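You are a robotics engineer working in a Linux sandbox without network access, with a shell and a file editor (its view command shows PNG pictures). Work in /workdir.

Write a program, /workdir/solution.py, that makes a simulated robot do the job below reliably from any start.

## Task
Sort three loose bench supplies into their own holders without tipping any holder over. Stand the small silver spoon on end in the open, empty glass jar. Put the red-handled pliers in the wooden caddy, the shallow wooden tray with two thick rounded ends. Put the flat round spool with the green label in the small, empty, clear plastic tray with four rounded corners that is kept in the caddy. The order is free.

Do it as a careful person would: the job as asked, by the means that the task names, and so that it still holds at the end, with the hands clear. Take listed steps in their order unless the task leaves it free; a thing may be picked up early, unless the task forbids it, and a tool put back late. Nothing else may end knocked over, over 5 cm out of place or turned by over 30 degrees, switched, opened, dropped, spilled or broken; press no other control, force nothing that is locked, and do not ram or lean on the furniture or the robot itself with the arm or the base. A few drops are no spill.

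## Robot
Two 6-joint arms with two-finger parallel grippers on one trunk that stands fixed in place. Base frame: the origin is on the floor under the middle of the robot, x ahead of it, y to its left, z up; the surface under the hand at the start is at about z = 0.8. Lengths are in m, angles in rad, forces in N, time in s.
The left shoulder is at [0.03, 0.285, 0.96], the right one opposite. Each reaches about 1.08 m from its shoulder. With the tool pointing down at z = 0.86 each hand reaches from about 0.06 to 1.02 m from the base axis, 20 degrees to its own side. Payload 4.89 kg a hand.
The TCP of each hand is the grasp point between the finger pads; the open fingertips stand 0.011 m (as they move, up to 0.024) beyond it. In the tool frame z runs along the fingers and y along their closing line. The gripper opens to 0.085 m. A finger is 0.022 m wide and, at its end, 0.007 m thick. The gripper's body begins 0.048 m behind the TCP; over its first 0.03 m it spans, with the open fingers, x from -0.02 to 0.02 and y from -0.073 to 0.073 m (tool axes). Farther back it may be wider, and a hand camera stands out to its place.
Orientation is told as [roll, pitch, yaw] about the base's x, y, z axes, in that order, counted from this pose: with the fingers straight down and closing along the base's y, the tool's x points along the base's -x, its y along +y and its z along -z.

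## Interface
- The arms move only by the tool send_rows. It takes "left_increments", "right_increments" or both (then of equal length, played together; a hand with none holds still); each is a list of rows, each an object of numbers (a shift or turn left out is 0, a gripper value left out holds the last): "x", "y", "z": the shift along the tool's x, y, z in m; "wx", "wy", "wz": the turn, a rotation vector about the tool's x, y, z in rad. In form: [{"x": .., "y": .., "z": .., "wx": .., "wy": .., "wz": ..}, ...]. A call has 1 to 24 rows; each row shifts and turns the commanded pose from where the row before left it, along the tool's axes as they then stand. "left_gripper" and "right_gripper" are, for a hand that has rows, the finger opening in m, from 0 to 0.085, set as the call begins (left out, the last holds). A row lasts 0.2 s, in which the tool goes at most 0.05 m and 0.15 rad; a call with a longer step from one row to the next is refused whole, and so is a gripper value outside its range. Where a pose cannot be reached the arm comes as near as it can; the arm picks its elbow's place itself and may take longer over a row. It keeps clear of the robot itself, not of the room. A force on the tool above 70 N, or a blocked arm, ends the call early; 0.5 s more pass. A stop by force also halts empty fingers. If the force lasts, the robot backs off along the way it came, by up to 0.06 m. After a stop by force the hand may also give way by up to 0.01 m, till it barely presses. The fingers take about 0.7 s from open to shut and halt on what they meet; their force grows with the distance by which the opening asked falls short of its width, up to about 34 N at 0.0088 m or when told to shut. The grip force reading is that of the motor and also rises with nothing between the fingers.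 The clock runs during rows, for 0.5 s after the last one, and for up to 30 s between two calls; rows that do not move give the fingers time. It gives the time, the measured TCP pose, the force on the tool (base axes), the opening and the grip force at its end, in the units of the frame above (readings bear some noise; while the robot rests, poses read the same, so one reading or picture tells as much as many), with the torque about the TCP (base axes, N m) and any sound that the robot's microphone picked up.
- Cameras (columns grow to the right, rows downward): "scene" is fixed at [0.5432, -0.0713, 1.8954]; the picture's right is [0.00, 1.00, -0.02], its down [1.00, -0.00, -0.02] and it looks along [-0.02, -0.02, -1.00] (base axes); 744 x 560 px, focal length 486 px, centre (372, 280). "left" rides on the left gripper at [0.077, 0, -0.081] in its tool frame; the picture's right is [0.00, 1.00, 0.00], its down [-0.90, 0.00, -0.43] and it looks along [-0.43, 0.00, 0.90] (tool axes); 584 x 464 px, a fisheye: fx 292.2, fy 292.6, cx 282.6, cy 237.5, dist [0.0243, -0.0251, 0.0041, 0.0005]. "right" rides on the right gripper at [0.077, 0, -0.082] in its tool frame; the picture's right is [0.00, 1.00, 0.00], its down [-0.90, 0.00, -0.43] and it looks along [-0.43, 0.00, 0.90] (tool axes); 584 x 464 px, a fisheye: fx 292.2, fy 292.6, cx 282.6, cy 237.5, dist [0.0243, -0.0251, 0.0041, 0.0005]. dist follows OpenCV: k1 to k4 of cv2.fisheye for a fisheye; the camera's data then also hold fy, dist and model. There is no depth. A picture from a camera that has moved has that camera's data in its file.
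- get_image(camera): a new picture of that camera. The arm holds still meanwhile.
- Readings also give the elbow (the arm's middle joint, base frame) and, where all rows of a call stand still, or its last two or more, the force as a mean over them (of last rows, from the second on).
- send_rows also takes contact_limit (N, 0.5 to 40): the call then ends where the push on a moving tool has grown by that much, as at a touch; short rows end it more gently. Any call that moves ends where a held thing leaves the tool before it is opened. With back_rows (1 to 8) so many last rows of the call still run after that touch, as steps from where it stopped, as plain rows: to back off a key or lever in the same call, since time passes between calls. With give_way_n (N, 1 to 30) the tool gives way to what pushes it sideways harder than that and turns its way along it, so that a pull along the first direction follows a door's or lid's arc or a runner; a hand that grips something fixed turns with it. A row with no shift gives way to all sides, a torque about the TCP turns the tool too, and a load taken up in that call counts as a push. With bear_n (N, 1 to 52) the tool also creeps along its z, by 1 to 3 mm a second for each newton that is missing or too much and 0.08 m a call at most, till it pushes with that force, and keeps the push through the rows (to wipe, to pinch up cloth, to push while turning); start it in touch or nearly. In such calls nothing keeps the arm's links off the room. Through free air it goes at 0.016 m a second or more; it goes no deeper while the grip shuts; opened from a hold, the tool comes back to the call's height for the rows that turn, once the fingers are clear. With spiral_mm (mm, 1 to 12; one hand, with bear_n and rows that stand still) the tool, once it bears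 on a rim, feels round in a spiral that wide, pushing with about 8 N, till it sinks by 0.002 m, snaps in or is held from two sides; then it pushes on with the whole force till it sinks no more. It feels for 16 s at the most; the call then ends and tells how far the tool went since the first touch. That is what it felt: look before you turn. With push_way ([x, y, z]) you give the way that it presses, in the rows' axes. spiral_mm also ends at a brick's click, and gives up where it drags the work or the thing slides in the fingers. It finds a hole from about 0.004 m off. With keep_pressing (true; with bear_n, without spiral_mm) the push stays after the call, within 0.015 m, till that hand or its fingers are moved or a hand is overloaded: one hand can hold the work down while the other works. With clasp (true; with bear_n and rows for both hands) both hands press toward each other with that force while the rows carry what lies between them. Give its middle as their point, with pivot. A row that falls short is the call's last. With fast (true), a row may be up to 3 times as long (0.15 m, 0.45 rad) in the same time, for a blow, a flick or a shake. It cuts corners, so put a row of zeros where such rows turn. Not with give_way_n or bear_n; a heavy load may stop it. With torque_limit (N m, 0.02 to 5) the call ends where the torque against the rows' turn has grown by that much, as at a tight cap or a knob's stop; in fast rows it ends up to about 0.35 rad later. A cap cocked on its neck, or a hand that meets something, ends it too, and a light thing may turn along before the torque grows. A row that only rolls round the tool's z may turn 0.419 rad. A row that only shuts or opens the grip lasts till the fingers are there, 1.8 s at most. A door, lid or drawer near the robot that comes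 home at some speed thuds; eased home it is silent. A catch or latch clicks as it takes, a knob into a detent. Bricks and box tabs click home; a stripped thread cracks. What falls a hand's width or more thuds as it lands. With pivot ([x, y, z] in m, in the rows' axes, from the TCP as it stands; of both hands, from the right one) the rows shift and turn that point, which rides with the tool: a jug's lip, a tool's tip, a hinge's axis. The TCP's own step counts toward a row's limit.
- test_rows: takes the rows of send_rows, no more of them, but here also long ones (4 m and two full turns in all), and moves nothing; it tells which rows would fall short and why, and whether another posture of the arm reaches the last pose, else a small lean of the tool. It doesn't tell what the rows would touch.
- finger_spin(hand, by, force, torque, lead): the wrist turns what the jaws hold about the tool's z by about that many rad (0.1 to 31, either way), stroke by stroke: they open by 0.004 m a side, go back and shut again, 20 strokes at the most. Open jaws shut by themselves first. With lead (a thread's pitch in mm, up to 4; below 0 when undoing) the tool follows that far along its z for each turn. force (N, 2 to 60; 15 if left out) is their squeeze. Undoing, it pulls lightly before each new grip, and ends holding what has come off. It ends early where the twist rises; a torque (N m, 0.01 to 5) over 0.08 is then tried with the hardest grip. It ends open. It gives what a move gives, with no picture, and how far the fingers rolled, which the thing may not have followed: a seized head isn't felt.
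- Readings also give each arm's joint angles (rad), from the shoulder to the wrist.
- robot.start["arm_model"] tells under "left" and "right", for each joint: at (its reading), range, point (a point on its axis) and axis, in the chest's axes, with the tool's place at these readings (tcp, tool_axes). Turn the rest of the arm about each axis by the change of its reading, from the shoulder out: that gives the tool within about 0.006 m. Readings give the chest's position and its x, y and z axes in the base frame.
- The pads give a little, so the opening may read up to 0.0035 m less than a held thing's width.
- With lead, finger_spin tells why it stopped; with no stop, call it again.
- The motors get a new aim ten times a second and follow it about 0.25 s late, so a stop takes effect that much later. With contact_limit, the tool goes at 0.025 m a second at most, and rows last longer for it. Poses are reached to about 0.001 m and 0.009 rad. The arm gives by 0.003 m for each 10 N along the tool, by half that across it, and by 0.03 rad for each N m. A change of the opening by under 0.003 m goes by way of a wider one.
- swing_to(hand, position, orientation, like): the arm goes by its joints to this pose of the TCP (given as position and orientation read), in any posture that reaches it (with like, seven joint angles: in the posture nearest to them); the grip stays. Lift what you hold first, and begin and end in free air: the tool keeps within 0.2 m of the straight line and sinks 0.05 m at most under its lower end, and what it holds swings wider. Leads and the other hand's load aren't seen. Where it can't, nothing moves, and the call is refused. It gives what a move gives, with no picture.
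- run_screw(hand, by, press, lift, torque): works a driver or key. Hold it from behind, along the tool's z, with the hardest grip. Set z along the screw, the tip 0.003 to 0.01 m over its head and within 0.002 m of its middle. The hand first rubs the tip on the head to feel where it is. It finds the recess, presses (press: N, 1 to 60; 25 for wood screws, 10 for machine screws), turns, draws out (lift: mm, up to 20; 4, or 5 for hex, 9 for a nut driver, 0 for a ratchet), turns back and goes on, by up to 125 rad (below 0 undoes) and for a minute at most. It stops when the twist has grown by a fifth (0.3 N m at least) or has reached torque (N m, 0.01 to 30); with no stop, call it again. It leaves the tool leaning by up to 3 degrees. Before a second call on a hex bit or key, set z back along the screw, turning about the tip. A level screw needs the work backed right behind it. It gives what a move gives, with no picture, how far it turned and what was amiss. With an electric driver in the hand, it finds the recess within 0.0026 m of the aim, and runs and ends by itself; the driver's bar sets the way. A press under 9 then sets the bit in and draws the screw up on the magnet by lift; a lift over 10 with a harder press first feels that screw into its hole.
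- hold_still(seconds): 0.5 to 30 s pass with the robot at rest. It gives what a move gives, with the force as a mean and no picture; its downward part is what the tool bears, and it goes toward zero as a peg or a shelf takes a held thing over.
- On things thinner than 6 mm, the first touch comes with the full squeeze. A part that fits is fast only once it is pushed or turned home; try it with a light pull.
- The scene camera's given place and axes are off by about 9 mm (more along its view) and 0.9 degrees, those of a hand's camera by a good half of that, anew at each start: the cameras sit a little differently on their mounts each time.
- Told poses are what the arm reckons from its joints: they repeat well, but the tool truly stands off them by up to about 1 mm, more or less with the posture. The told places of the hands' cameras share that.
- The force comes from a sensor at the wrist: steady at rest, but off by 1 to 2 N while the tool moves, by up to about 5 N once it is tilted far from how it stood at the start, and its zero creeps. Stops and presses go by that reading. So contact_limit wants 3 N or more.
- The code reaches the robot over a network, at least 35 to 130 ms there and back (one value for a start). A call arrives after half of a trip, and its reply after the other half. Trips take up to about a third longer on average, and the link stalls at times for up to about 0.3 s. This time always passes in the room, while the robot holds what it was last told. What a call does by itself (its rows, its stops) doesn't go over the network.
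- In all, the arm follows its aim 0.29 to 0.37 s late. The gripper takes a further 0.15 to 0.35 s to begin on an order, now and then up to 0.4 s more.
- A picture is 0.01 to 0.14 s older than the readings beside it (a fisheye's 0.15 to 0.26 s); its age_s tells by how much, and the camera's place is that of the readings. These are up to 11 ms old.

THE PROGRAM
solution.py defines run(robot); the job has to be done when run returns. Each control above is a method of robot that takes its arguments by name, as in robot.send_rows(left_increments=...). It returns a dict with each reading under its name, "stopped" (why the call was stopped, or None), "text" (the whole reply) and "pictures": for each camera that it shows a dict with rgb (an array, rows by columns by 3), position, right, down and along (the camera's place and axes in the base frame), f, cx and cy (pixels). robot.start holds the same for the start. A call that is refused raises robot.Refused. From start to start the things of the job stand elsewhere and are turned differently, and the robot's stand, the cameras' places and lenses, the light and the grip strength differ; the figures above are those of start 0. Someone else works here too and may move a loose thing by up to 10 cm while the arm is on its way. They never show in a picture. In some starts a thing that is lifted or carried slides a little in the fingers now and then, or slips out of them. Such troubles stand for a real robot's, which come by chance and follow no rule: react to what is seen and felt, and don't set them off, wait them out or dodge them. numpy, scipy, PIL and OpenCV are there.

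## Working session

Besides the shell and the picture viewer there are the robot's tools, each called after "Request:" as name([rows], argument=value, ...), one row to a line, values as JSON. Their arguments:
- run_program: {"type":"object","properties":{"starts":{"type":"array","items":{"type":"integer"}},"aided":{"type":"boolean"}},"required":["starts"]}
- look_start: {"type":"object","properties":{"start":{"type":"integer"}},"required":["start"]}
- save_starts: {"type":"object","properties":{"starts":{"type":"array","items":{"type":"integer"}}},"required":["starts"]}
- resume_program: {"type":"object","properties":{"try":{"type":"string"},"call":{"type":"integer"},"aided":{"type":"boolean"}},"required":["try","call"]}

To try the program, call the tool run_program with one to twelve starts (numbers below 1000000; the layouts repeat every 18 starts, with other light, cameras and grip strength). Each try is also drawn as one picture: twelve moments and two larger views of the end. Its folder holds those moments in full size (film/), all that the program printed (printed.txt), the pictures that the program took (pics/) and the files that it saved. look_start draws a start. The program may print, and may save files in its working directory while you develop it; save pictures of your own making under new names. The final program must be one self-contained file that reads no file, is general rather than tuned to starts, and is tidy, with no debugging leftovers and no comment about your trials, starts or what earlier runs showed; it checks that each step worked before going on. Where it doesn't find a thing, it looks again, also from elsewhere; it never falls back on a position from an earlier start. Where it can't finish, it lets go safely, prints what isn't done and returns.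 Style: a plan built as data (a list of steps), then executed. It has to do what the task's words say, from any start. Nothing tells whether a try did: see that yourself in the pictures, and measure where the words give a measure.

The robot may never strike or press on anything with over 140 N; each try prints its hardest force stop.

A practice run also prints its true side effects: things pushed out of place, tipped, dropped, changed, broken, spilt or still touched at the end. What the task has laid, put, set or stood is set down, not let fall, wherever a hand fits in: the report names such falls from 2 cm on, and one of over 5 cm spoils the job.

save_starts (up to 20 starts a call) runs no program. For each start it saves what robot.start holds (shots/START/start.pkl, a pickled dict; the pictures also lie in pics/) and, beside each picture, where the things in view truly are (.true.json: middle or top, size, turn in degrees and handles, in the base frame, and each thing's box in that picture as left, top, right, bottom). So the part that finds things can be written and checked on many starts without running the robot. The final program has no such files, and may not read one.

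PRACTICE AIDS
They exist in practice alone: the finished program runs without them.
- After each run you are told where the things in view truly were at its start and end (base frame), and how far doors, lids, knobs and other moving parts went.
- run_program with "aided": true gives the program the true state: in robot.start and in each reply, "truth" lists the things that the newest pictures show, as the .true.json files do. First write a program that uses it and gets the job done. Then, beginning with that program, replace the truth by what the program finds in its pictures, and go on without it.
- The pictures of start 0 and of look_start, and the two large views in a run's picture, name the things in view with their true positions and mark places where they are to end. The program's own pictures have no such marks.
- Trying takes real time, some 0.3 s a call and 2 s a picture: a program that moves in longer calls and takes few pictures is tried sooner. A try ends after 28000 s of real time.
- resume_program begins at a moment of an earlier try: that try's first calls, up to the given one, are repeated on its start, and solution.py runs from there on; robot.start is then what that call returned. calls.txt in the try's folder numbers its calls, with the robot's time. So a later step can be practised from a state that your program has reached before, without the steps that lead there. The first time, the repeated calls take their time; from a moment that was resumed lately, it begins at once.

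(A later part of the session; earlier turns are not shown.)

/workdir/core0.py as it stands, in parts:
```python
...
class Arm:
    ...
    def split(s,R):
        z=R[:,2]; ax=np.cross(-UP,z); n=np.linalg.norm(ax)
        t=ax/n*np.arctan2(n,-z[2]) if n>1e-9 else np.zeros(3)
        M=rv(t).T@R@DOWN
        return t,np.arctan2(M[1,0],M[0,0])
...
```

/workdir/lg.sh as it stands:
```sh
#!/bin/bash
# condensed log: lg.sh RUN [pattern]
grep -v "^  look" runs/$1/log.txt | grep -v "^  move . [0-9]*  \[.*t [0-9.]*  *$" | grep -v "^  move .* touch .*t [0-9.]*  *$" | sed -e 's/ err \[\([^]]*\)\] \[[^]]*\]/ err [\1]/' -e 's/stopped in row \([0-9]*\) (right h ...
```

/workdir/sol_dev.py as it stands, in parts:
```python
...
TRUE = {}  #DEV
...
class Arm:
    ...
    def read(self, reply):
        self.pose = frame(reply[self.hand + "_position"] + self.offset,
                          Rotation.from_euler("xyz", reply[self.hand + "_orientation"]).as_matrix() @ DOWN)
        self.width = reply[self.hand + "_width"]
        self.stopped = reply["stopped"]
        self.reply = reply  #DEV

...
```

```bash
cd /workdir; ./lg.sh 025_start90 | grep -B14 -A16 "no spoon seen" | cut -c1-130; echo ------; ./lg.sh 025_start93 | grep -B10 -A10 "cannot be put" | cut -c1-130
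```

```text
 place [635.5 -222.9 879.2] [0 77 80.]
 TRUE spoon (0.591, -0.189, 0.952) 78.0 35 (0.906, 0.998) in tool [3 1 -0.]
 held spoon -0.03 -0.0 change [-32.6 -6.2 4.2] [6.6 -4.7 -7.9]
 find jar 1 [(0.59, '[640.1 -202.3 800.] [0 0 0.]')] [0.59, 0.55, 0.19, 0.18, 0.15] moved 1.1
== stand_spoon ['spoon', 'jar']
 place [636.3 -223.7 879.2] [0 77 80.]
 TRUE spoon (0.638, -0.202, 0.98) 78.0 18 (0.951, 1.008) in tool [4 0 0.]
 under jar 0.39
 held spoon -0.03 0.15 change [14.9 10 12.1] [-0.3 -10.9 -1.5]
 grip 0.0192 -> 0.02 0.1 F [-1.4, 0.3, -1.9] t 533.4 
 TRUE spoon (0.611, -0.182, 0.807) 53.0 5 (0.799, 0.815) in tool [60 -31 166.]
 TRUE jar (0.64, -0.204, 0.839) 142.0 0 (0.8, 0.878) in tool [53 -64 130.]
 rating 0.12 jar 0.39
 check spoon [620.8 -217.2 867.8] [-11.5 62.3 27.4] False
!! no spoon seen in the holder
== fetch ['spoon', 'jar']
 propped 0.3 [494 -48.6 801.7] [20.2 -0.3 -5.4] level 0.27
 find spoon 2 [(0.45, '[611.3 -180.1 800.] [0 0 53.]')] [0.45, 0.27, 0.27, 0.26, 0.23, 0.22, 0.1] moved 158.8
 push [682.4 -118.9 828.9] [-180 -18 -80.] [613.7 -151.4 828.9] [-180 -18 -80.]
 TRUE spoon (0.582, -0.209, 0.807) 79.0 0 (0.8, 0.814) in tool [55 -15 154.]
 find spoon 2 [(0.41, '[581.5 -206.6 800.] [0 0 78.9]')] [0.41, 0.21, 0.21, 0.2, 0.13, 0.08, 0.04] moved 61.2
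 grasp options 6 direct inf any 25.1
 grasp spoon 18.2 [-30.7 0 25.3] [180 2 -8.] 0.024 False
 find spoon 1 [(0.51, '[581 -207.5 800.] [0 0 78.9]')] [0.51, 0.47, 0.3, 0.29, 0.25, 0.21, 0.15, 0.11] moved 1.0
 bottom 0.53 [-0.5 0 0.] [0 0 -0.3]
 move r 2 touch [0.5755 -0.2378 0.8243] err [0.1 -0.6 1.1] w 0.0239 F [-0.5, -0.1, 1.1] t 624.2 TOUCH
 grip 0 -> 0.0079 45.1 F [-0.4, -0.4, 3.4] t 625.8 
 rise 0.0004
 TRUE spoon (0.584, -0.209, 0.807) 76.0 20 (0.795, 0.819) in tool [31 -1 17.]
 taken [-0.2 -3.2 0.] [0 0 -3.5]
 TRUE spoon (0.583, -0.207, 0.858) 81.0 91 (0.833, 0.882) in tool [30 -2 13.]
------
 rise 0.0002
 TRUE pliers (0.921, -0.079, 0.808) 132.0 1 (0.798, 0.817) in tool [2 10 15.]
 taken [0 0.1 0.] [0 0 1.9]
 TRUE pliers (0.914, -0.074, 0.854) 132.0 1 (0.845, 0.864) in tool [2 9 16.]
 held pliers 0.53 0.58 change [2.4 -0.1 2.2] [0.4 -1.9 -0.3]
== lay_pliers ['pliers', 'caddy']
 place [466.4 201 805.] [0 0 -96.7]
 TRUE pliers (0.458, 0.204, 0.862) -93.0 4 (0.848, 0.875) in tool [-4 8 15.]
 under caddy 0.27
 held pliers 0.14 0.42 change [0.7 -0.1 5.9] [3.5 -5.5 3.9]
!! the pliers cannot be put in as it is held
== fetch ['pliers', 'caddy']
 aside [829.8 -115.5 800.] [0 0 -83.6]
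 TRUE pliers (0.821, -0.113, 0.844) -84.0 3 (0.833, 0.855) in tool [-4 8 16.]
 held pliers 0.45 0.48 change [-2.4 0.5 -0.8] [0.1 0.5 0.3]
 move r 4 touch [0.8314 -0.1197 0.8257] err [-0.3 -0.7 3.5] w 0.0496 F [0.2, -1.3, -1.3] t 300.1 TOUCH
 grip 0.0646 -> 0.0644 0.0 F [0.5, -0.7, -0.2] t 301.6 
 grasp options 398 direct 4.3 any 0.1
 grasp pliers 0.0 [2 0 21.7] [180 0 -0.] 0.068 True
 TRUE pliers (0.821, -0.112, 0.808) -83.0 1 (0.798, 0.817) in tool [-7 7 84.]
 find pliers 1 [(0.5, '[828.8 -110.4 800.] [0 0 -81.7]')] [0.5, 0.46, 0.27, 0.21, 0.14] moved 7.0
```

```bash
cd /workdir; ./lg.sh 025_start90 | grep -B26 "no spoon seen" | cut -c1-130 | head -13; ./lg.sh 025_start90 | grep -A34 "no spoon seen" | tail -18 | cut -c1-130; for t in spool pliers spoon; do echo $t; grep -h " held $t" runs/01[1267]*/log.txt runs/025*/log.txt | awk '{m=($3>$4)?$3:$4; print m}' | sort -n | awk '{a[NR]=$1} END{printf "n=%d: ",NR; for(i=1;i<=24;i++) printf "%s ",a[i]; print " med",a[int(NR/2)]}'; done
```

```text
 grasp options 446 direct 22.3 any 8.9
 grasp spoon 3.1 [-20.7 0.1 26.7] [180 -12 -4.] 0.024 True
 find spoon 1 [(0.48, '[522.6 -111.3 800.] [0 0 -80.4]')] [0.48, 0.47, 0.25, 0.24, 0.15, 0.15, 0.1, 0.03] moved 8.2
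 bottom 0.49 [-2.6 -1.8 0.] [0 0 -2.1]
 move r 2 touch [0.5204 -0.0923 0.8256] err [0.6 0.7 0.9] w 0.0239 F [-0.8, -0.8, 1.5] t 501.2 TOUCH
 grip 0 -> 0.0072 44.4 F [-1.1, -1.8, 0.4] t 502.8 
 rise -0.0008
 TRUE spoon (0.523, -0.112, 0.807) -83.0 2 (0.799, 0.815) in tool [15 0 23.]
 taken [-2.5 -2.1 0.] [0 0 -2.4]
 TRUE spoon (0.52, -0.09, 0.874) -83.0 57 (0.811, 0.936) in tool [7 0 0.]
 held spoon -0.03 0.01 change [-13.5 -1.1 -0.3] [2.4 0.6 -2.6]
== carry ['spoon', 'jar']
 place [635.5 -222.9 879.2] [0 77 80.]
 held spoon 0.12 0.35 change [8.5 -1.5 -4.6] [5.3 -15.5 -0.]
 aside [532.6 -178.7 800.] [0 0 -80.]
 TRUE spoon (0.537, -0.175, 0.859) -76.0 86 (0.832, 0.885) in tool [32 -3 11.]
 held spoon 0.3 0.39 change [3.6 0.3 7.8] [1.3 -9.8 -1.5]
 move r 8 touch [0.5338 -0.1475 0.8431] err [0.4 0.5 0.7] w 0.0029 F [-0.6, 0.2, 1.5] t 645.7 TOUCH
 grip 0.0179 -> 0.018 0.2 F [0.2, 0.2, 1.0] t 647.0 
 grasp options 637 direct 8.8 any 0.8
 grasp spoon 0.7 [-21.8 0 27.1] [180 -19 -0.] 0.024 True
 TRUE spoon (0.546, -0.169, 0.807) -69.0 0 (0.8, 0.814) in tool [7 -15 94.]
 find spoon 1 [(0.51, '[545.8 -167.3 800.] [0 0 -69.8]')] [0.51, 0.5, 0.26, 0.2, 0.18, 0.17, 0.14, 0.12] moved 28.5
 grasp options 563 direct 8.8 any 0.8
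 grasp spoon 0.7 [-21.8 0 27.1] [180 -19 -0.] 0.024 True
 find spoon 1 [(0.55, '[545.3 -168.3 800.] [0 0 -68.8]')] [0.55, 0.51, 0.23, 0.16, 0.1, 0.09, 0.05, 0.04] moved 2.1
 bottom 0.45 [0.1 -0.6 0.] [0 0 0.7]
 grip 0 -> 0.0076 45.0 F [-1.4, -1.0, 5.0] t 680.7 
 rise -0.0008
 TRUE spoon (0.545, -0.169, 0.807) -70.0 1 (0.8, 0.814) in tool [16 0 26.]
 taken [-0.2 -0.6 -0.] [0 0 -0.1]
spool
n=242: 0.43 0.45 0.48 0.48 0.48 0.49 0.49 0.49 0.5 0.5 0.51 0.51 0.52 0.52 0.52 0.54 0.54 0.54 0.54 0.54 0.55 0.55 0.55 0.55  med 0.66
pliers
n=126: 0.33 0.33 0.34 0.35 0.35 0.35 0.36 0.36 0.36 0.37 0.37 0.37 0.38 0.38 0.38 0.38 0.38 0.38 0.39 0.39 0.39 0.39 0.39 0.39  med 0.46
spoon
n=255: -0.0 0.01 0.13 0.15 0.16 0.19 0.21 0.21 0.21 0.23 0.23 0.23 0.24 0.24 0.24 0.25 0.25 0.25 0.25 0.26 0.26 0.26 0.26 0.26  med 0.42
```

```bash
cd /workdir; python3 - <<'E'
import glob,re
for f in sorted(glob.glob('runs/01[12679]*/log.txt')+glob.glob('runs/025*/log.txt')):
    L=open(f).read().split('\n'); last={}; step=''
    for l in L:
        if l.startswith('=='): step=l.split()[1]
        if l.startswith(' aside'): step='aside'
        m=re.match(r'\s+TRUE (\w+) \(.*?\) (\S+) (\S+).*in tool (.*)',l)
        if m: last[m[1]]=(m[3],m[4])
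        m=re.match(r' held (\w+) (\S+) (\S+) change (.*)',l)
        if m and float(m[2])<0.2: print(f[5:16],step,m[1],m[2],m[3],re.sub(' +',' ',m[4]),'true',last.get(m[1]))
E
```

```text
011_start30 stand_spoon spoon 0.13 0.3 [-1.8 -0. -3.2] [ 0. 1.5 -1.9] true ('78', '[18.  1. 23.]')
011_start34 fetch spoon 0.02 0.19 [ 3.2 -6.9 -1.4] [-1.1 -0.2 -3.2] true ('22', '[22. -0. 24.]')
011_start34 carry spoon 0.02 0.57 [ 0.9 -5.1 -7.9] [ 11.9 -11.3 -9.8] true ('31', '[23. -1. 24.]')
016_start53 fetch spoon 0.16 0.29 [-2.6 -0.1 0.8] [-0. 1.6 -0.8] true ('14', '[-15.   1.  18.]')
016_start55 fetch spoon 0.19 0.21 [-3.1 1.6 -5.8] [ -1.9 -23. 1.2] true ('7', '[ 4.  1. 26.]')
016_start55 aside spoon 0.11 0.16 [-2.4 0.2 -0.1] [-0.2 -0. 0.7] true ('7', '[ 2. -1. 25.]')
016_start57 fetch spoon 0.14 0.35 [ 6.2 -0.7 0.5] [-4.4 9. 1.3] true ('1', '[24. -0. 25.]')
017_start59 fetch spoon 0.1 0.21 [ 5.9 0.9 -4. ] [ 2.5 -21.3 -3.5] true ('4', '[ 1. -1. 24.]')
017_start59 aside spoon 0.02 0.13 [0.6 1.1 1.4] [-0.3 0.3 -1. ] true ('4', '[ 2. -1. 25.]')
017_start63 fetch spoon 0.12 0.26 [ 4.6 -1. 2.4] [ 1.1 -3.5 0.1] true ('91', '[22. -2. 11.]')
017_start63 aside spoon 0.15 0.21 [ 2.9 0.1 -0.1] [ 0.5 -1.9 -0.2] true ('90', '[20. -2. 12.]')
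019_start79 fetch spoon 0.07 0.08 [1.6 0.1 0.5] [-0.1 1.1 0.1] true ('4', '[-4.  1. 25.]')
019_start79 aside spoon 0.18 0.25 [-1. -0.6 0.6] [0.1 0.8 0.8] true ('3', '[ 2.  1. 29.]')
025_start84 carry spoon 0.19 0.4 [-3.7 -0.4 -0.5] [ 0.3 -0.5 -0.1] true ('27', '[18. -1. 24.]')
025_start89 aside spoon 0.16 0.44 [-0.4 0.7 0.3] [0.3 0.9 1.6] true ('6', '[17. -2. 15.]')
025_start90 seat_spool spool 0.15 0.65 [2.2 0.8 7.5] [-0.7 -0.7 0. ] true ('0', '[-1.  0.  8.]')
025_start90 fetch spoon -0.03 0.01 [-13.5 -1.1 -0.3] [ 2.4 0.6 -2.6] true ('57', '[ 7. -0.  0.]')
025_start90 carry spoon -0.03 -0.0 [-32.6 -6.2 4.2] [ 6.6 -4.7 -7.9] true ('35', '[ 3.  1. -0.]')
025_start90 stand_spoon spoon -0.03 0.15 [14.9 10. 12.1] [ -0.3 -10.9 -1.5] true ('18', '[ 4. -0.  0.]')
025_start90 fetch spoon 0.12 0.35 [ 8.5 -1.5 -4.6] [ 5.3 -15.5 -0. ] true ('91', '[30. -2. 13.]')
025_start93 lay_pliers pliers 0.14 0.42 [ 0.7 -0.1 5.9] [ 3.5 -5.5 3.9] true ('4', '[-4.  8. 15.]')
```

```bash
cd /workdir && ls && wc -l src/* && md5sum solution.py sol_v18.py && cat src/80_work.py
```

```text
build.sh
caltest.py
capmap.py
core0.py
det.py
dev2.py
dev3.py
devlib.py
ed.py
final.sh
harness.py
lg.sh
log.txt
mont.py
mos.py
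pics
runs
shots
sol_dev.py
sol_final.py
sol_v18.py
solution.py
src
src_v18
st.py
st2.py
start0
state79.pkl
state79b.pkl
stats_grasp.py
tab.py
w.py
   84 src/10_head.py
   23 src/15_dev.py
  135 src/20_arm.py
  156 src/30_view.py
   80 src/40_map.py
  156 src/50_fit.py
  178 src/60_things.py
  293 src/70_plan.py
  609 src/80_work.py
 1714 total
f9f672b33479451bc85917cc2fc09146  solution.py
f9f672b33479451bc85917cc2fc09146  sol_v18.py

# ---------------------------------------------------------------- the work

# Camera places over the bench: x, y, z, and the camera's side and the pitch in degrees.
ROW = [(0.23, -0.14, 1.17, 180, 22), (0.29, -0.20, 1.17, 180, 20), (0.355, -0.14, 1.17, 180, 15),
       (0.42, -0.20, 1.17, 180, 10), (0.485, -0.14, 1.17, 180, 5), (0.55, -0.20, 1.17, 180, 0),
       (0.615, -0.14, 1.17, 180, 0), (0.68, -0.20, 1.16, 180, -5), (0.745, -0.13, 1.15, 180, -15),
       (0.80, -0.19, 1.12, 180, -20)]
TOUR = [(0.55, -0.28, 1.12, -90, 0), (0.36, -0.28, 1.14, -100, 10), *ROW, (0.72, -0.02, 1.12, 90, 0),
        (0.48, 0.0, 1.12, 90, -15), (0.50, 0.15, 1.12, 170, 15), (0.36, 0.13, 1.12, 180, -5)]
NEARBY_VIEWS = [(0.24, [(0, 0), (0.04, 0.06)]), (0.28, [(0.11, -0.07), (-0.09, -0.06), (-0.04, 0.12)])]
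CADDY_VIEWS = np.array([(-0.09, -0.03, 0), (-0.035, 0.03, 0), (0.025, -0.03, 0), (0.08, 0.03, 0)])
PARKED = frame([0.45, 0.48, 1.25], tool_axes(rad(200)))
REGIONS = {BOARD: ((0.1, -0.6), (0.8, 0.1)), CLEANER: ((0.2, -0.6), (1.0, 0.1)), CADDY: ((0.15, -0.2), (0.85, 0.5))}
WORKTOP = ((0.13, -0.42), (1.2, 0.2))
LOOKOUTS = {TRAY: (0.065, 0, 0.085), JAR: (0.035, 0.05, 0.15)}   # in the tool frame
SLIDES = {SPOOL: (0.003, 0.001, 0.003, 0.03, 0.06, 0), PLIERS: (0.004, 0.001, 0.003, 0.03, 0.06, 0.02),
          SPOON: (0.004, 0.001, 0.003, 0.03, 0.06, 0.02)}
SEAT_SEARCH = [(0, 0), (0, 0.0018), (0, -0.0018), (0.0025, 0), (-0.0025, 0), (0, 0)]     # in the tray's axes


def camera_at(position, side, pitch):
    axes = tool_axes(side, pitch)
    return frame(position - axes @ CAMERA[:3, 3], axes)


class Worker:
    """Does the steps of the plan with the right hand, and keeps what it has seen."""

    def __init__(self, robot):
        self.arm, self.idle = Arm(robot, "right"), Arm(robot, "left")
        self.mount = np.zeros(6)
        self.points = np.zeros((0, 3))      # on edges that belong to none of the things
        self.poses = {}
        self.lost = set()                   # things that are not where they were last seen
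        self.placed = set()                 # things that have been let into their holders
        self.tried = []                     # poses that the hand has tried, each with the cost of trying it again
        self.bare = []                      # places of the bench where something has lain
        self.thing = self.grasp = None      # what the hand holds, and how
        self.sight = None                   # the pose in the tool frame in which it appears to the camera
        self.seen = []  #DEV

    # ------------------------------------------------------------ looking

    def missing(self, thing):
        return thing not in self.poses or thing in self.lost

    def look(self):
        picture = self.arm.picture()
        self.seen.append((self.arm.pose, self.arm.width))  #DEV
        dump("seen", dict(seen=self.seen, mount=self.mount))  #DEV
        dbg("  look", len(self.seen) - 1)  #DEV
        return View(picture, self.arm.width, self.mount)

    def tour(self):
        views = []
        for *position, side, pitch in TOUR:
            goal = camera_at(position, rad(side), rad(pitch))
            if self.poses and not views:
                self.travel(goal)
            else:
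                self.go(goal)
            views.append(self.look())
        return views

    def close_tour(self):
        return [self.look_down(np.array([x, y, BENCH]), 0.22)
                for x in np.arange(0.28, 1.1, 0.13) for y in (-0.22, -0.06)]

    def look_down(self, spot, height):
        """A view from as nearly above a spot as the arm reaches."""
        inward = unit((self.arm.linkage.foot - spot) * [1, 1, 0])
        planner = self.planner()
        for rise, pull in itertools.product((0, 0.04, 0.08), sorted(np.arange(-0.2, 0.4, 0.02), key=abs)):
            goal = camera_at([*(spot + pull * inward)[:2], BENCH + height + rise], np.arctan2(inward[1], inward[0]),
                             rad(15) - np.arctan2(pull, height))
            if planner.gap(goal, self.arm.width, self.grasp and self.grasp.pose) > 0.02:
                self.travel(goal)
                return self.look()
        raise Trouble("the camera cannot be brought over the place")

    def find(self, thing, views, low, high):
        """Search a region for a thing and note its pose; tells whether it was found."""
        options = candidates(thing, views, low, high)
        if thing in (SPOON, JAR):
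            taken = [apply(self.poses[other], other.body[::9])[:, :2]
                     for other in (SPOOL, PLIERS) if other in self.poses]
            core = np.array([0.047 * (thing is SPOON), 0, 0])
            options = [(pose, rating) for pose, rating in options
                       if all(np.linalg.norm(body - apply(pose, core)[:2], axis=1).min() > 0.008 for body in taken)]
        if not self.missing(thing):
            pose, rating = settle(thing, views, self.poses[thing], 0.003)
            options.append((pose, rating + (0.15 if pose[2, 3] > thing.rest + 0.003 else 0.04)))
        elif thing in self.lost and thing in GRASPS:
            options = [self.fallen(thing, views, *option) for option in options[:3]] + options[3:]
        options.sort(key=lambda option: -option[1])
        dbg(" find", thing.name, len(views), [(round(float(r), 2), show(p)) for p, r in options[:1]], [round(float(r), 2) for p, r in options], "moved", thing in self.poses and options and round(apart(thing, options[0][0], self.poses[thing]) * 1e3, 1))  #DEV
        if not options or options[0][1] < thing.least:
            return False
        first = thing not in self.poses
        self.poses[thing] = options[0][0]
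        self.lost.discard(thing)
        if first and thing in (SPOOL, PLIERS, SPOON, JAR):
            self.bare.append(self.poses[thing][:3, 3])
            self.points = self.without(thing, self.points)
        return True

    def fallen(self, thing, views, pose, rating):
        """A better pose and rating, if there is any, for a thing that may have come down in the caddy or on others."""
        planner, views = self.planner(thing), nearest(views, pose[:3, 3], 5)
        if not planner.covers(pose):
            return pose, rating
        ground = planner.ground(pose)
        pose, rating = settle(thing, views, shifted(pose, UP * (ground - pose[2, 3])), 0.003)
        raised, raised_rating = propped(thing, views, pose)
        dbg(" propped", round(raised_rating, 2), show(raised), "level", round(rating, 2))  #DEV
        if raised_rating > rating + 0.04 and raised[2, 3] > ground + 0.002:
            return raised, raised_rating - 0.04
        return pose, rating

    def surroundings(self, thing, reach):
        around = reach + abs(thing.body[:, :2]).max() + 0.02
        return self.poses[thing][:2, 3] - around, self.poses[thing][:2, 3] + around

    def find_near(self, thing, views):
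        return self.find(thing, views, *self.surroundings(thing, 0.12))

    def searches(self, thing):
        """Views from more and more places, each time with the region that they cover."""
        if thing in self.poses:
            spot, views = self.poses[thing][:3, 3], []
            for height, offsets in NEARBY_VIEWS:
                views += [self.look_down(spot + [*offset, 0], height) for offset in offsets]
                yield views, *self.surroundings(thing, height - 0.1)
        for tour in (self.tour, self.close_tour) if thing in self.poses else (self.close_tour, self.tour):
            yield tour(), *REGIONS.get(thing, WORKTOP)

    def hunt(self, thing):
        self.lost.add(thing)
        for search in self.searches(thing):
            if self.find(thing, *search) or thing is PLIERS and self.shut_pliers(*search):
                return
        raise DeadEnd(f"no {thing.name} in sight")

    def locate(self, thing):
        if self.missing(thing):
            self.hunt(thing)

    def shut_pliers(self, views, low, high):
        """Search a region for open pliers and pinch their handles together; tells whether there were any."""
        pose, rating = max((option for form in GAPING for option in candidates(form, views, low, high)),
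                           key=lambda option: option[1])
        dbg(" gaping", round(rating, 2), show(pose))  #DEV
        if rating < GAPING[0].least:
            return False
        self.poses[PLIERS] = pose
        grasp = self.planner(PLIERS).reachable(list(shutting_grasps()))[0][1]
        self.travel(backed(pose @ grasp.pose, HOVER), grasp.opening)
        if self.lower(pose @ grasp.pose) > 0.0045:
            raise Trouble("the fingers met something over the open pliers")
        self.arm.grip(0)
        self.arm.grip(grasp.opening - 0.012)
        self.go(backed(self.arm.pose, HOVER), step=0.015)
        self.lost.discard(PLIERS)
        return True

    def without(self, thing, points):
        body = apply(self.poses[thing], thing.body[::5])
        beside = cKDTree(body[:, :2]).query(points[:, :2])[0] > 0.012
        return points[beside | (points[:, 2] > body[:, 2].max() + 0.015)]

    def fit_held(self, view, pose, spread):
        cues = SPOON_RIM if self.thing is SPOON else self.thing.fine
        return refine(self.thing, [view], pose, spread, cues, 0.01)

    def see_taken(self, view):
        """Measure how the shutting fingers have shifted the thing, and note how it looks between them."""
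        spread = [0.002 * (self.thing is not PLIERS), 0.002, 0, 0, 0, 0.04]
        pose = self.fit_held(view, view.tool @ inv(self.grasp.pose), spread)[0]
        dbg(" taken", show(self.grasp.pose @ inv(view.tool) @ pose))  #DEV
        self.grasp = self.grasp._replace(pose=inv(pose) @ view.tool)
        self.sight = inv(view.tool) @ self.fit_held(view, pose, SLIDES[self.thing])[0]

    def see_held(self, view):
        """Follow the thing if it has slid in the fingers; tells how far it has."""
        self.check_hold()
        expected, spread = view.tool @ self.sight, np.array(SLIDES[self.thing])
        unmoved = self.fit_held(view, expected, spread / 10)[1]
        pose, rating = max([self.fit_held(view, expected, spread),
                            self.fit_held(view, fit(self.thing.rough, [view], expected, 3 * spread)[0], spread / 2)],
                           key=lambda option: option[1])
        dbg(" held", self.thing.name, round(unmoved, 2), round(rating, 2), "change", show(inv(expected) @ pose))  #DEV
        slid = apart(self.thing, pose, expected)
        if rating < max(unmoved + min(0.04 + 8 * slid, 0.2), 0.8 * self.thing.least):
            return 0.0
        self.sight = inv(view.tool) @ pose
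        self.grasp = self.grasp._replace(pose=inv(pose) @ expected @ self.grasp.pose)
        return slid

    # ------------------------------------------------------------ moving

    def planner(self, thing=None):
        return Planner(self.arm.linkage, self.points, self.poses, thing or self.thing, self.tried)

    def go(self, *goals, **options):
        """Move, and make sure that nothing was met and nothing was lost."""
        stopped = self.arm.move(*goals, **options)
        self.check_hold()
        if stopped:
            raise Trouble("the hand met something on its way")

    def travel(self, goal, width=None):
        widest = max(width or 0, self.arm.width)
        corners = self.planner().route(self.arm.pose, goal, widest, self.grasp and self.grasp.pose)
        self.go(*corners, step=0.03 if self.thing else 0.04, width=width)

    def lower(self, goal):
        """Feel the way to a pose; tells how far short of it the hand was stopped."""
        way = goal[:3, 3] - self.arm.pose[:3, 3]
        near = shifted(goal, -0.006 * unit(way))
        stopped = np.linalg.norm(way) > 0.01 and self.arm.move(near, step=0.005, touch=4)
        stopped = stopped or self.arm.move(goal, step=0.0015, touch=4)
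        self.check_hold()
        return (goal[:3, 3] - self.arm.pose[:3, 3]) @ unit(way) if stopped else 0.0

    def check_hold(self):
        if self.thing and self.arm.width < 0.001:
            thing = self.thing
            self.put_note()
            self.lost.add(thing)
            self.arm.grip(0.02)
            raise Trouble(f"the {thing.name} slipped out of the fingers")

    def put_note(self):
        """Note that the thing is no longer held, but lies below the hand."""
        pose = self.arm.pose @ inv(self.grasp.pose)
        self.poses[self.thing] = frame([*pose[:2, 3], BENCH], turn(UP * yaw(pose) * (self.thing is not SPOOL)))
        self.thing = self.grasp = None

    def release(self, slack):
        self.arm.grip(self.arm.width + slack)
        self.leave()

    def leave(self):
        self.put_note()
        self.go(backed(self.arm.pose, HOVER), step=0.012)

    def over(self, pose, height):
        """The hand's pose that has the held thing, or else the fingertips, so high over a pose of that thing."""
        return shifted(pose, UP * (height + max(0, tips_below(self.grasp.pose, self.arm.width)))) @ self.grasp.pose

    # ------------------------------------------------------------ steps

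    def survey_bench(self):
        self.idle.move(PARKED)
        views = self.tour()
        self.mount = calibrate(views)
        for view in views:
            view.correct(self.mount)
        self.points = relief_points([view for view, place in zip(views, TOUR) if place in ROW])
        for thing in (BOARD, CLEANER, CADDY, SPOOL, PLIERS, SPOON, JAR):
            self.find(thing, views, *REGIONS.get(thing, WORKTOP))

    def survey_caddy(self):
        self.locate(CADDY)
        views = [self.look_down(spot, 0.25) for spot in apply(self.poses[CADDY], CADDY_VIEWS)]
        if not self.find_near(CADDY, views):
            self.hunt(CADDY)
            raise Trouble("the caddy was not where it had been")
        caddy = self.poses[CADDY]
        inner, outer = apply(inv(caddy), relief_points(views)), apply(inv(caddy), self.points)
        inner = inner[(abs(inner[:, :2]) < CADDY_INSIDE - 0.01).all(1) & (inner[:, 2] > 0.012) & (inner[:, 2] < 0.038)]
        inner = inner[cKDTree(inner).query(inner, k=14)[0][:, -1] < 0.005]
        outer = outer[(abs(outer[:, :2]) > CADDY.body[:, :2].max(0) + 0.008).any(1)]
        self.points = apply(caddy, np.vstack([inner, outer, floor_marks(views, caddy)]))
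        dump("map", dict(points=self.points, poses={t.name: p for t, p in self.poses.items()}))  #DEV
        if not self.find(TRAY, views, caddy[:2, 3] - 0.17, caddy[:2, 3] + 0.17):
< truncated lines 323-340 >
...ing)
            if thing is PLIERS and self.lies_in_caddy(self.poses[thing]):
                self.placed.add(thing)
                raise Trouble("the pliers seem to have come down in the caddy")
            try:
                grasp, before = self.planner(thing).grasp(), self.poses[thing]
            except DeadEnd:
                self.nudge(thing)
                continue
            dbg(" grasp", thing.name, round(grasp.cost, 1), show(grasp.pose), grasp.opening, grasp.direct)  #DEV
            self.travel(backed(before @ grasp.pose, HOVER), grasp.opening)
            if not self.find_near(thing, [self.look()]):
                self.lost.add(thing)
            elif apart(thing, before, self.poses[thing]) < 0.012:
                self.poses[thing] = halfway(before, self.poses[thing])
                return grasp
        raise Trouble(f"could not keep the {thing.name} in sight")

    def take(self, thing):
        """Pick a thing up, after a last look before the fingers shut."""
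        grasp = self.approach(thing)
        goal = self.poses[thing] @ grasp.pose
        fresh = not self.planner().doubt(goal)
        self.tried.append((goal, RETRY))
        self.lost.add(thing)
        self.go(backed(goal, 0.05), step=0.015)
        if self.lower(goal) > 0.0045:
            self.tried.append((goal, BLOCKED))
            raise Trouble(f"the fingers met something over the {thing.name}")
        pose, rating = settle(thing, [self.look()], self.poses[thing], 0.003)
        dbg(" bottom", round(rating, 2), show(inv(self.poses[thing]) @ pose))  #DEV
        if rating < 0.6 * thing.least or apart(thing, pose, self.poses[thing]) > 0.011:
            raise Trouble(f"no {thing.name} between the fingers")
        across = goal[:3, 1] * (inv(goal) @ pose @ grasp.pose)[1, 3]
        self.poses[thing] = shifted(self.poses[thing], across)
        below = self.poses[thing][2, 3] - self.planner().ground(self.poses[thing])
        deeper = 0.002 * (thing is SPOON) + (0 if fresh else np.clip(below, 0, 0.008))
        self.lower(shifted(goal, across - deeper * UP))
        self.arm.grip(0)
        shallow = (self.arm.pose - goal)[2, 3] > 0.0035
        dbg(" rise", round((self.arm.pose - goal)[2, 3], 4))  #DEV
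        if shallow and fresh or not max(0.6 * grasp.width, grasp.width - 0.007) < self.arm.width < grasp.width + 0.006:
            self.arm.grip(grasp.opening)
            self.tried.append((goal, 0 if fresh else BLOCKED))
            raise Trouble(f"the fingers did not shut well on the {thing.name}")
        self.lost.discard(thing)
        self.thing = thing
        self.grasp = grasp._replace(pose=inv(self.poses[thing]) @ self.arm.pose, direct=grasp.direct and not shallow)
        self.see_taken(self.look())
        self.go(backed(self.arm.pose, LIFT), step=0.012)
        self.see_held(self.look())

    def set_aside(self):
        """Lay what the hand holds on a bare spot of the bench."""
        if not self.thing:
            return
        self.placed.discard(self.thing)
        pose = self.planner().spare_place(self.grasp.pose, self.arm.width, np.array(self.bare))[1]
        if pose is None:
            raise Trouble(f"there is no bare spot for the {self.thing.name}")
        dbg(" aside", show(pose))  #DEV
        self.travel(shifted(pose, 0.04 * UP) @ self.grasp.pose)
        self.see_held(self.look())
        self.lower(self.over(pose, -0.003))
        self.release(0.015)

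    def fetch(self, thing, holder):
        """Get a thing into the hand in such a way that it can go into its holder."""
        self.placed.discard(thing)
        if self.thing is not thing:
            self.set_aside()
        if self.missing(CADDY) and holder is not JAR:
            self.survey_caddy()
        self.locate(holder)
        for _ in range(3):
            if not self.thing:
                self.take(thing)
            if self.grasp.direct and self.planner().place(self.grasp.pose, self.arm.width)[1] is not None:
                return
            self.set_aside()
        raise Trouble(f"no grasp of the {thing.name} suits the {holder.name}")

    def place(self):
        pose, way = self.planner().place(self.grasp.pose, self.arm.width)[1:]
        if pose is None:
            raise Trouble(f"the {self.thing.name} cannot be put in as it is held")
        dbg(" place", show(pose))  #DEV
        return pose, way

    def carry(self, thing, holder):
        """Bring the thing to its holder, and make sure of the holder's place."""
        for _ in range(3):
            tool, before = self.place()[0] @ self.grasp.pose, self.poses[holder]
            axes = turn(np.cross(UP, tool[:3, 2]) * (holder is JAR)) @ tool[:3, :3]
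            lowest, gap = frame(before[:3, 3] - axes @ LOOKOUTS[holder], axes), self.planner().gap
            lookouts = (shifted(lowest, rise * UP) for rise in np.arange(0, 0.15, 0.01))
            lookout = next((each for each in lookouts if gap(each, self.arm.width, self.grasp.pose) > 0.017), None)
            if lookout is None:
                view = self.look_down(before[:3, 3] + [0, 0.05, 0], 0.26)
            else:
                self.travel(lookout)
                view = self.look()
            self.see_held(view)
            if not self.find_near(holder, [view]):
                self.hunt(holder)
            elif np.linalg.norm((before - self.poses[holder])[:3, 3]) < 0.012:
                return
        raise Trouble(f"could not keep the {holder.name} in sight while carrying the {thing.name}")

    def seat_spool(self, spool, tray):
        """Let the spool into the tray until the fingertips are at its rim, and let go."""
        pose = self.place()[0]
        self.placed.add(spool)
        self.travel(pose @ self.grasp.pose)
        rim = frame(self.poses[tray][:3, 3] + TRAY_HEIGHT * UP, pose[:3, :3])
        self.go(self.over(rim, 0.022), step=0.008)
        for aside in np.array(SEAT_SEARCH) @ self.poses[tray][:3, :2].T:
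            self.go(self.over(shifted(rim, aside), 0.011), step=0.005, touch=4)
            view = self.look()
            self.see_held(view)
            self.check_under(tray, view)
            below = tips_below(self.grasp.pose, self.arm.width)
            if below > DEEPEST_HOLD:
                break
            aim = shifted(rim, aside * (below < -0.002))
            for height in (0.006, 0.003):
                self.go(self.over(aim, height), step=0.003, touch=4)
            short = self.lower(self.over(aim, 0.0005 + min(0, below)))
            self.see_held(self.look())
            held = inv(rim) @ self.arm.pose @ inv(self.grasp.pose)
            heights = apply(held, spool.outline[:90])[:, 2]
            aligned = np.ptp(heights) < 0.003 and np.hypot(*held[:2, 3]) < 0.001
            dbg(" depth", np.round([below, heights.min(), heights.max(), short], 4), show(held))  #DEV
            if short < 0.002 and heights.max() < (DEEPEST_HOLD + 0.001 if aligned else -0.0012):
                if self.let_in():
                    return
                break
        self.go(shifted(self.arm.pose, 0.04 * UP), step=0.01)
        self.set_aside()
        raise Trouble("the spool does not get past the tray's rim")

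    def let_in(self):
        """Open the fingers over the tray, but take the spool again if it stays on the rim; tells whether it is gone."""
        width = self.arm.width
        self.arm.grip(width + 0.0045)
        if not self.spool_in_tray([self.look()])[1]:
            self.arm.grip(width - 0.009)
            if self.arm.width > width - 0.004:
                return False
        self.leave()
        return True

    def spool_in_tray(self, views):
        """The spool's pose, and whether it lies on the tray's floor."""
        seat = frame(self.poses[TRAY][:3, 3] + 0.001 * UP)
        pose, rating = refine(SPOOL, views, seat, [0.003, 0.003, 0.003, 0.06, 0.06, 0])
        off = (pose - seat)[:3, 3]
        dbg(" seated", round(rating, 2), show(inv(seat) @ pose))  #DEV
        seated = np.hypot(*off[:2]) < 0.007 and off[2] < 0.005 and pose[2, 2] > np.cos(rad(6))
        return pose, seated and rating > SPOOL.least

    def check_under(self, holder, view):
        rating = settle(holder, [view], self.poses[holder], 0.003)[1]
        dbg(" under", holder.name, round(rating, 2))  #DEV
        if rating < 0.14:
            self.lost.add(holder)
            raise Trouble(f"the {holder.name} is not under the hand")

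    def hover(self, holder):
        """Come to the mouth of the holder; gives the pose in which the thing is to rest."""
        for _ in range(4):
            pose, way = self.place()
            self.travel(shifted(pose, way) @ self.grasp.pose)
            view = self.look()
            self.check_under(holder, view)
            if self.see_held(view) < 0.004:
                self.go(shifted(pose, way) @ self.grasp.pose, step=0.01)
                return pose
        raise Trouble(f"the fingers keep letting the {self.thing.name} slide")

    def lay_pliers(self, pliers, caddy):
        pose = self.hover(caddy)
        top = self.arm.pose
        self.placed.add(pliers)
        if self.lower(self.over(pose, -0.008)) > 0.018:
            self.tried.append((self.arm.pose, RETRY))
            self.go(top, step=0.015)
            raise Trouble("the pliers do not get down to the caddy's floor")
        self.release(0.01)

    def stand_spoon(self, spoon, jar):
        self.placed.add(spoon)
        pose = self.hover(jar)
        top = self.arm.pose
        if self.lower(shifted(pose, -0.004 * UP) @ self.grasp.pose) > 0.014:
            self.go(top, step=0.015)
            self.lost.add(jar)
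            raise Trouble("the spoon does not get down to the jar's floor")
        self.release(0.012)
        self.poses[spoon] = pose

    def confirm(self, thing, pose, right):
        """Take note of what a check has found."""
        dbg(" check", thing.name, show(pose), right)  #DEV
        if not right:
            self.placed.discard(thing)
            self.lost.add(thing)
            raise Trouble(f"no {thing.name} seen in the holder")
        self.lost.discard(thing)
        self.poses[thing] = pose

    def views_of(self, thing, height, offsets=((0, 0), (-0.05, 0.04))):
        return [self.look_down(self.poses[thing][:3, 3] + [*offset, 0], height) for offset in offsets]

    def check_spool(self, spool, tray):
        views = self.views_of(tray, 0.2)
        self.poses[tray] = settle(tray, views, self.poses[tray])[0]
        pose, seated = self.spool_in_tray(views)
        if not seated and self.find_near(tray, views):
            pose, seated = self.spool_in_tray(views)
        self.confirm(spool, pose, seated)

    def lies_in_caddy(self, pose):
        outline = apply(inv(self.poses[CADDY]) @ pose, PLIERS.outline)
        return (abs(outline[:, :2]) < CADDY_INSIDE + 0.006).all() and pose[2, 3] < CADDY_FLOOR + 0.016

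    def check_pliers(self, pliers, caddy):
        pose = shifted(self.poses[pliers], UP * (CADDY_FLOOR - self.poses[pliers][2, 3]))
        pose, rating = refine(pliers, self.views_of(pliers, 0.24), pose, [0.005, 0.005, 0.002, 0.04, 0.04, 0.08])
        dbg(" rating", round(rating, 2), show(inv(self.poses[caddy]) @ pose))  #DEV
        self.confirm(pliers, pose, rating > 0.7 * pliers.least and self.lies_in_caddy(pose))

    def check_spoon(self, spoon, jar):
        views = self.views_of(jar, 0.25, ((0, 0.07), (0, -0.05), (-0.08, 0.01)))
        stand, jar_rating = settle(jar, views, self.poses[jar], 0.003)
        poses = np.array([in_jar(stand[:3, 3], bearing, lean, 0.018)
                          for bearing in rad(np.arange(0, 360, 4)) for lean in rad(np.arange(12, 34, 3))])
        pose, rating = fit(SPOON_RIM, views, poses[rate(SPOON_RIM, views, poses).argmax()],
                           [0.003, 0.002, 0.002, 0.2, 0.03, 0.03])
        dbg(" rating", round(rating, 2), "jar", round(jar_rating, 2))  #DEV
        self.confirm(spoon, pose, rating > 0.14 and jar_rating > 0.4 * jar.least)

    def regain(self):
        """Get the hand into free air after a step has failed."""
        if self.arm.pose[2, 3] < BENCH + 0.11:
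            self.arm.move(backed(self.arm.pose, HOVER), step=0.012)

    def withdraw(self):
        self.set_aside()
        self.travel(MIDWAY)


def floor_marks(views, caddy):
    """Points, in the caddy's frame, on the flat things that differ in hue from its floor."""
    points = Grid(0.008 - CADDY_INSIDE, CADDY_INSIDE - 0.008, 0.002).at(CADDY_FLOOR - BENCH + 0.003)
    votes = 0
    for view in views:
        colours, clear = view.sample(apply(caddy, points), view.logs)
        warmth = blend(colours, 1, 0, -1)
        votes = votes + clear * np.where(warmth < 0.62 * np.median(warmth[clear]), 1, -1)
    return points[ndimage.binary_opening(votes > 0, np.ones((2, 2)))] - 0.003 * UP


# ---------------------------------------------------------------- the plan

Step = collections.namedtuple("Step", "text actions check things attempts")

SORTING = [
    Step("put the spool in the clear tray",
         [Worker.fetch, Worker.carry, Worker.seat_spool], Worker.check_spool, (SPOOL, TRAY), 8),
    Step("put the pliers in the caddy",
         [Worker.fetch, Worker.lay_pliers], Worker.check_pliers, (PLIERS, CADDY), 8),
    Step("stand the spoon in the jar",
         [Worker.fetch, Worker.carry, Worker.stand_spoon], Worker.check_spoon, (SPOON, JAR), 8),
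]
PLAN = [
    Step("survey the bench", [Worker.survey_bench], None, (), 2),
    Step("find the jar, so as to keep clear of it", [Worker.locate], None, (JAR,), 2),
    Step("look into the caddy", [Worker.survey_caddy], None, (), 2),
    *SORTING,
    *SORTING,       # the second time, what is in its holder is only checked
    Step("take the hand away", [Worker.withdraw], None, (), 2),
]


def perform(worker, step, faults):
    """Go through a step's actions, from the first again if one fails; gives the last trouble, or None."""
    trouble = None
    for _ in range(step.attempts):
        try:
            for action in [] if (worker.placed - {worker.thing}).intersection(step.things) else step.actions:
                dbg("==", action.__name__, [t.name for t in step.things])  #DEV
                action(worker, *step.things)
            if step.check:
                step.check(worker, *step.things)
            return None
        except faults as error:
            trouble = error
            print(f"{step.text}: {error}")
            dbg("!!", error)  #DEV
            with contextlib.suppress(*faults):
                worker.regain()
            if isinstance(error, DeadEnd):
                break
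    with contextlib.suppress(*faults):
        worker.set_aside()
    return trouble


def run(robot):
    worker = Worker(robot)
    troubles = {step.text: perform(worker, step, (Trouble, robot.Refused)) for step in PLAN}
    for text, trouble in troubles.items():
        if trouble:
            print(f"Not done: {text} ({trouble}).")
```

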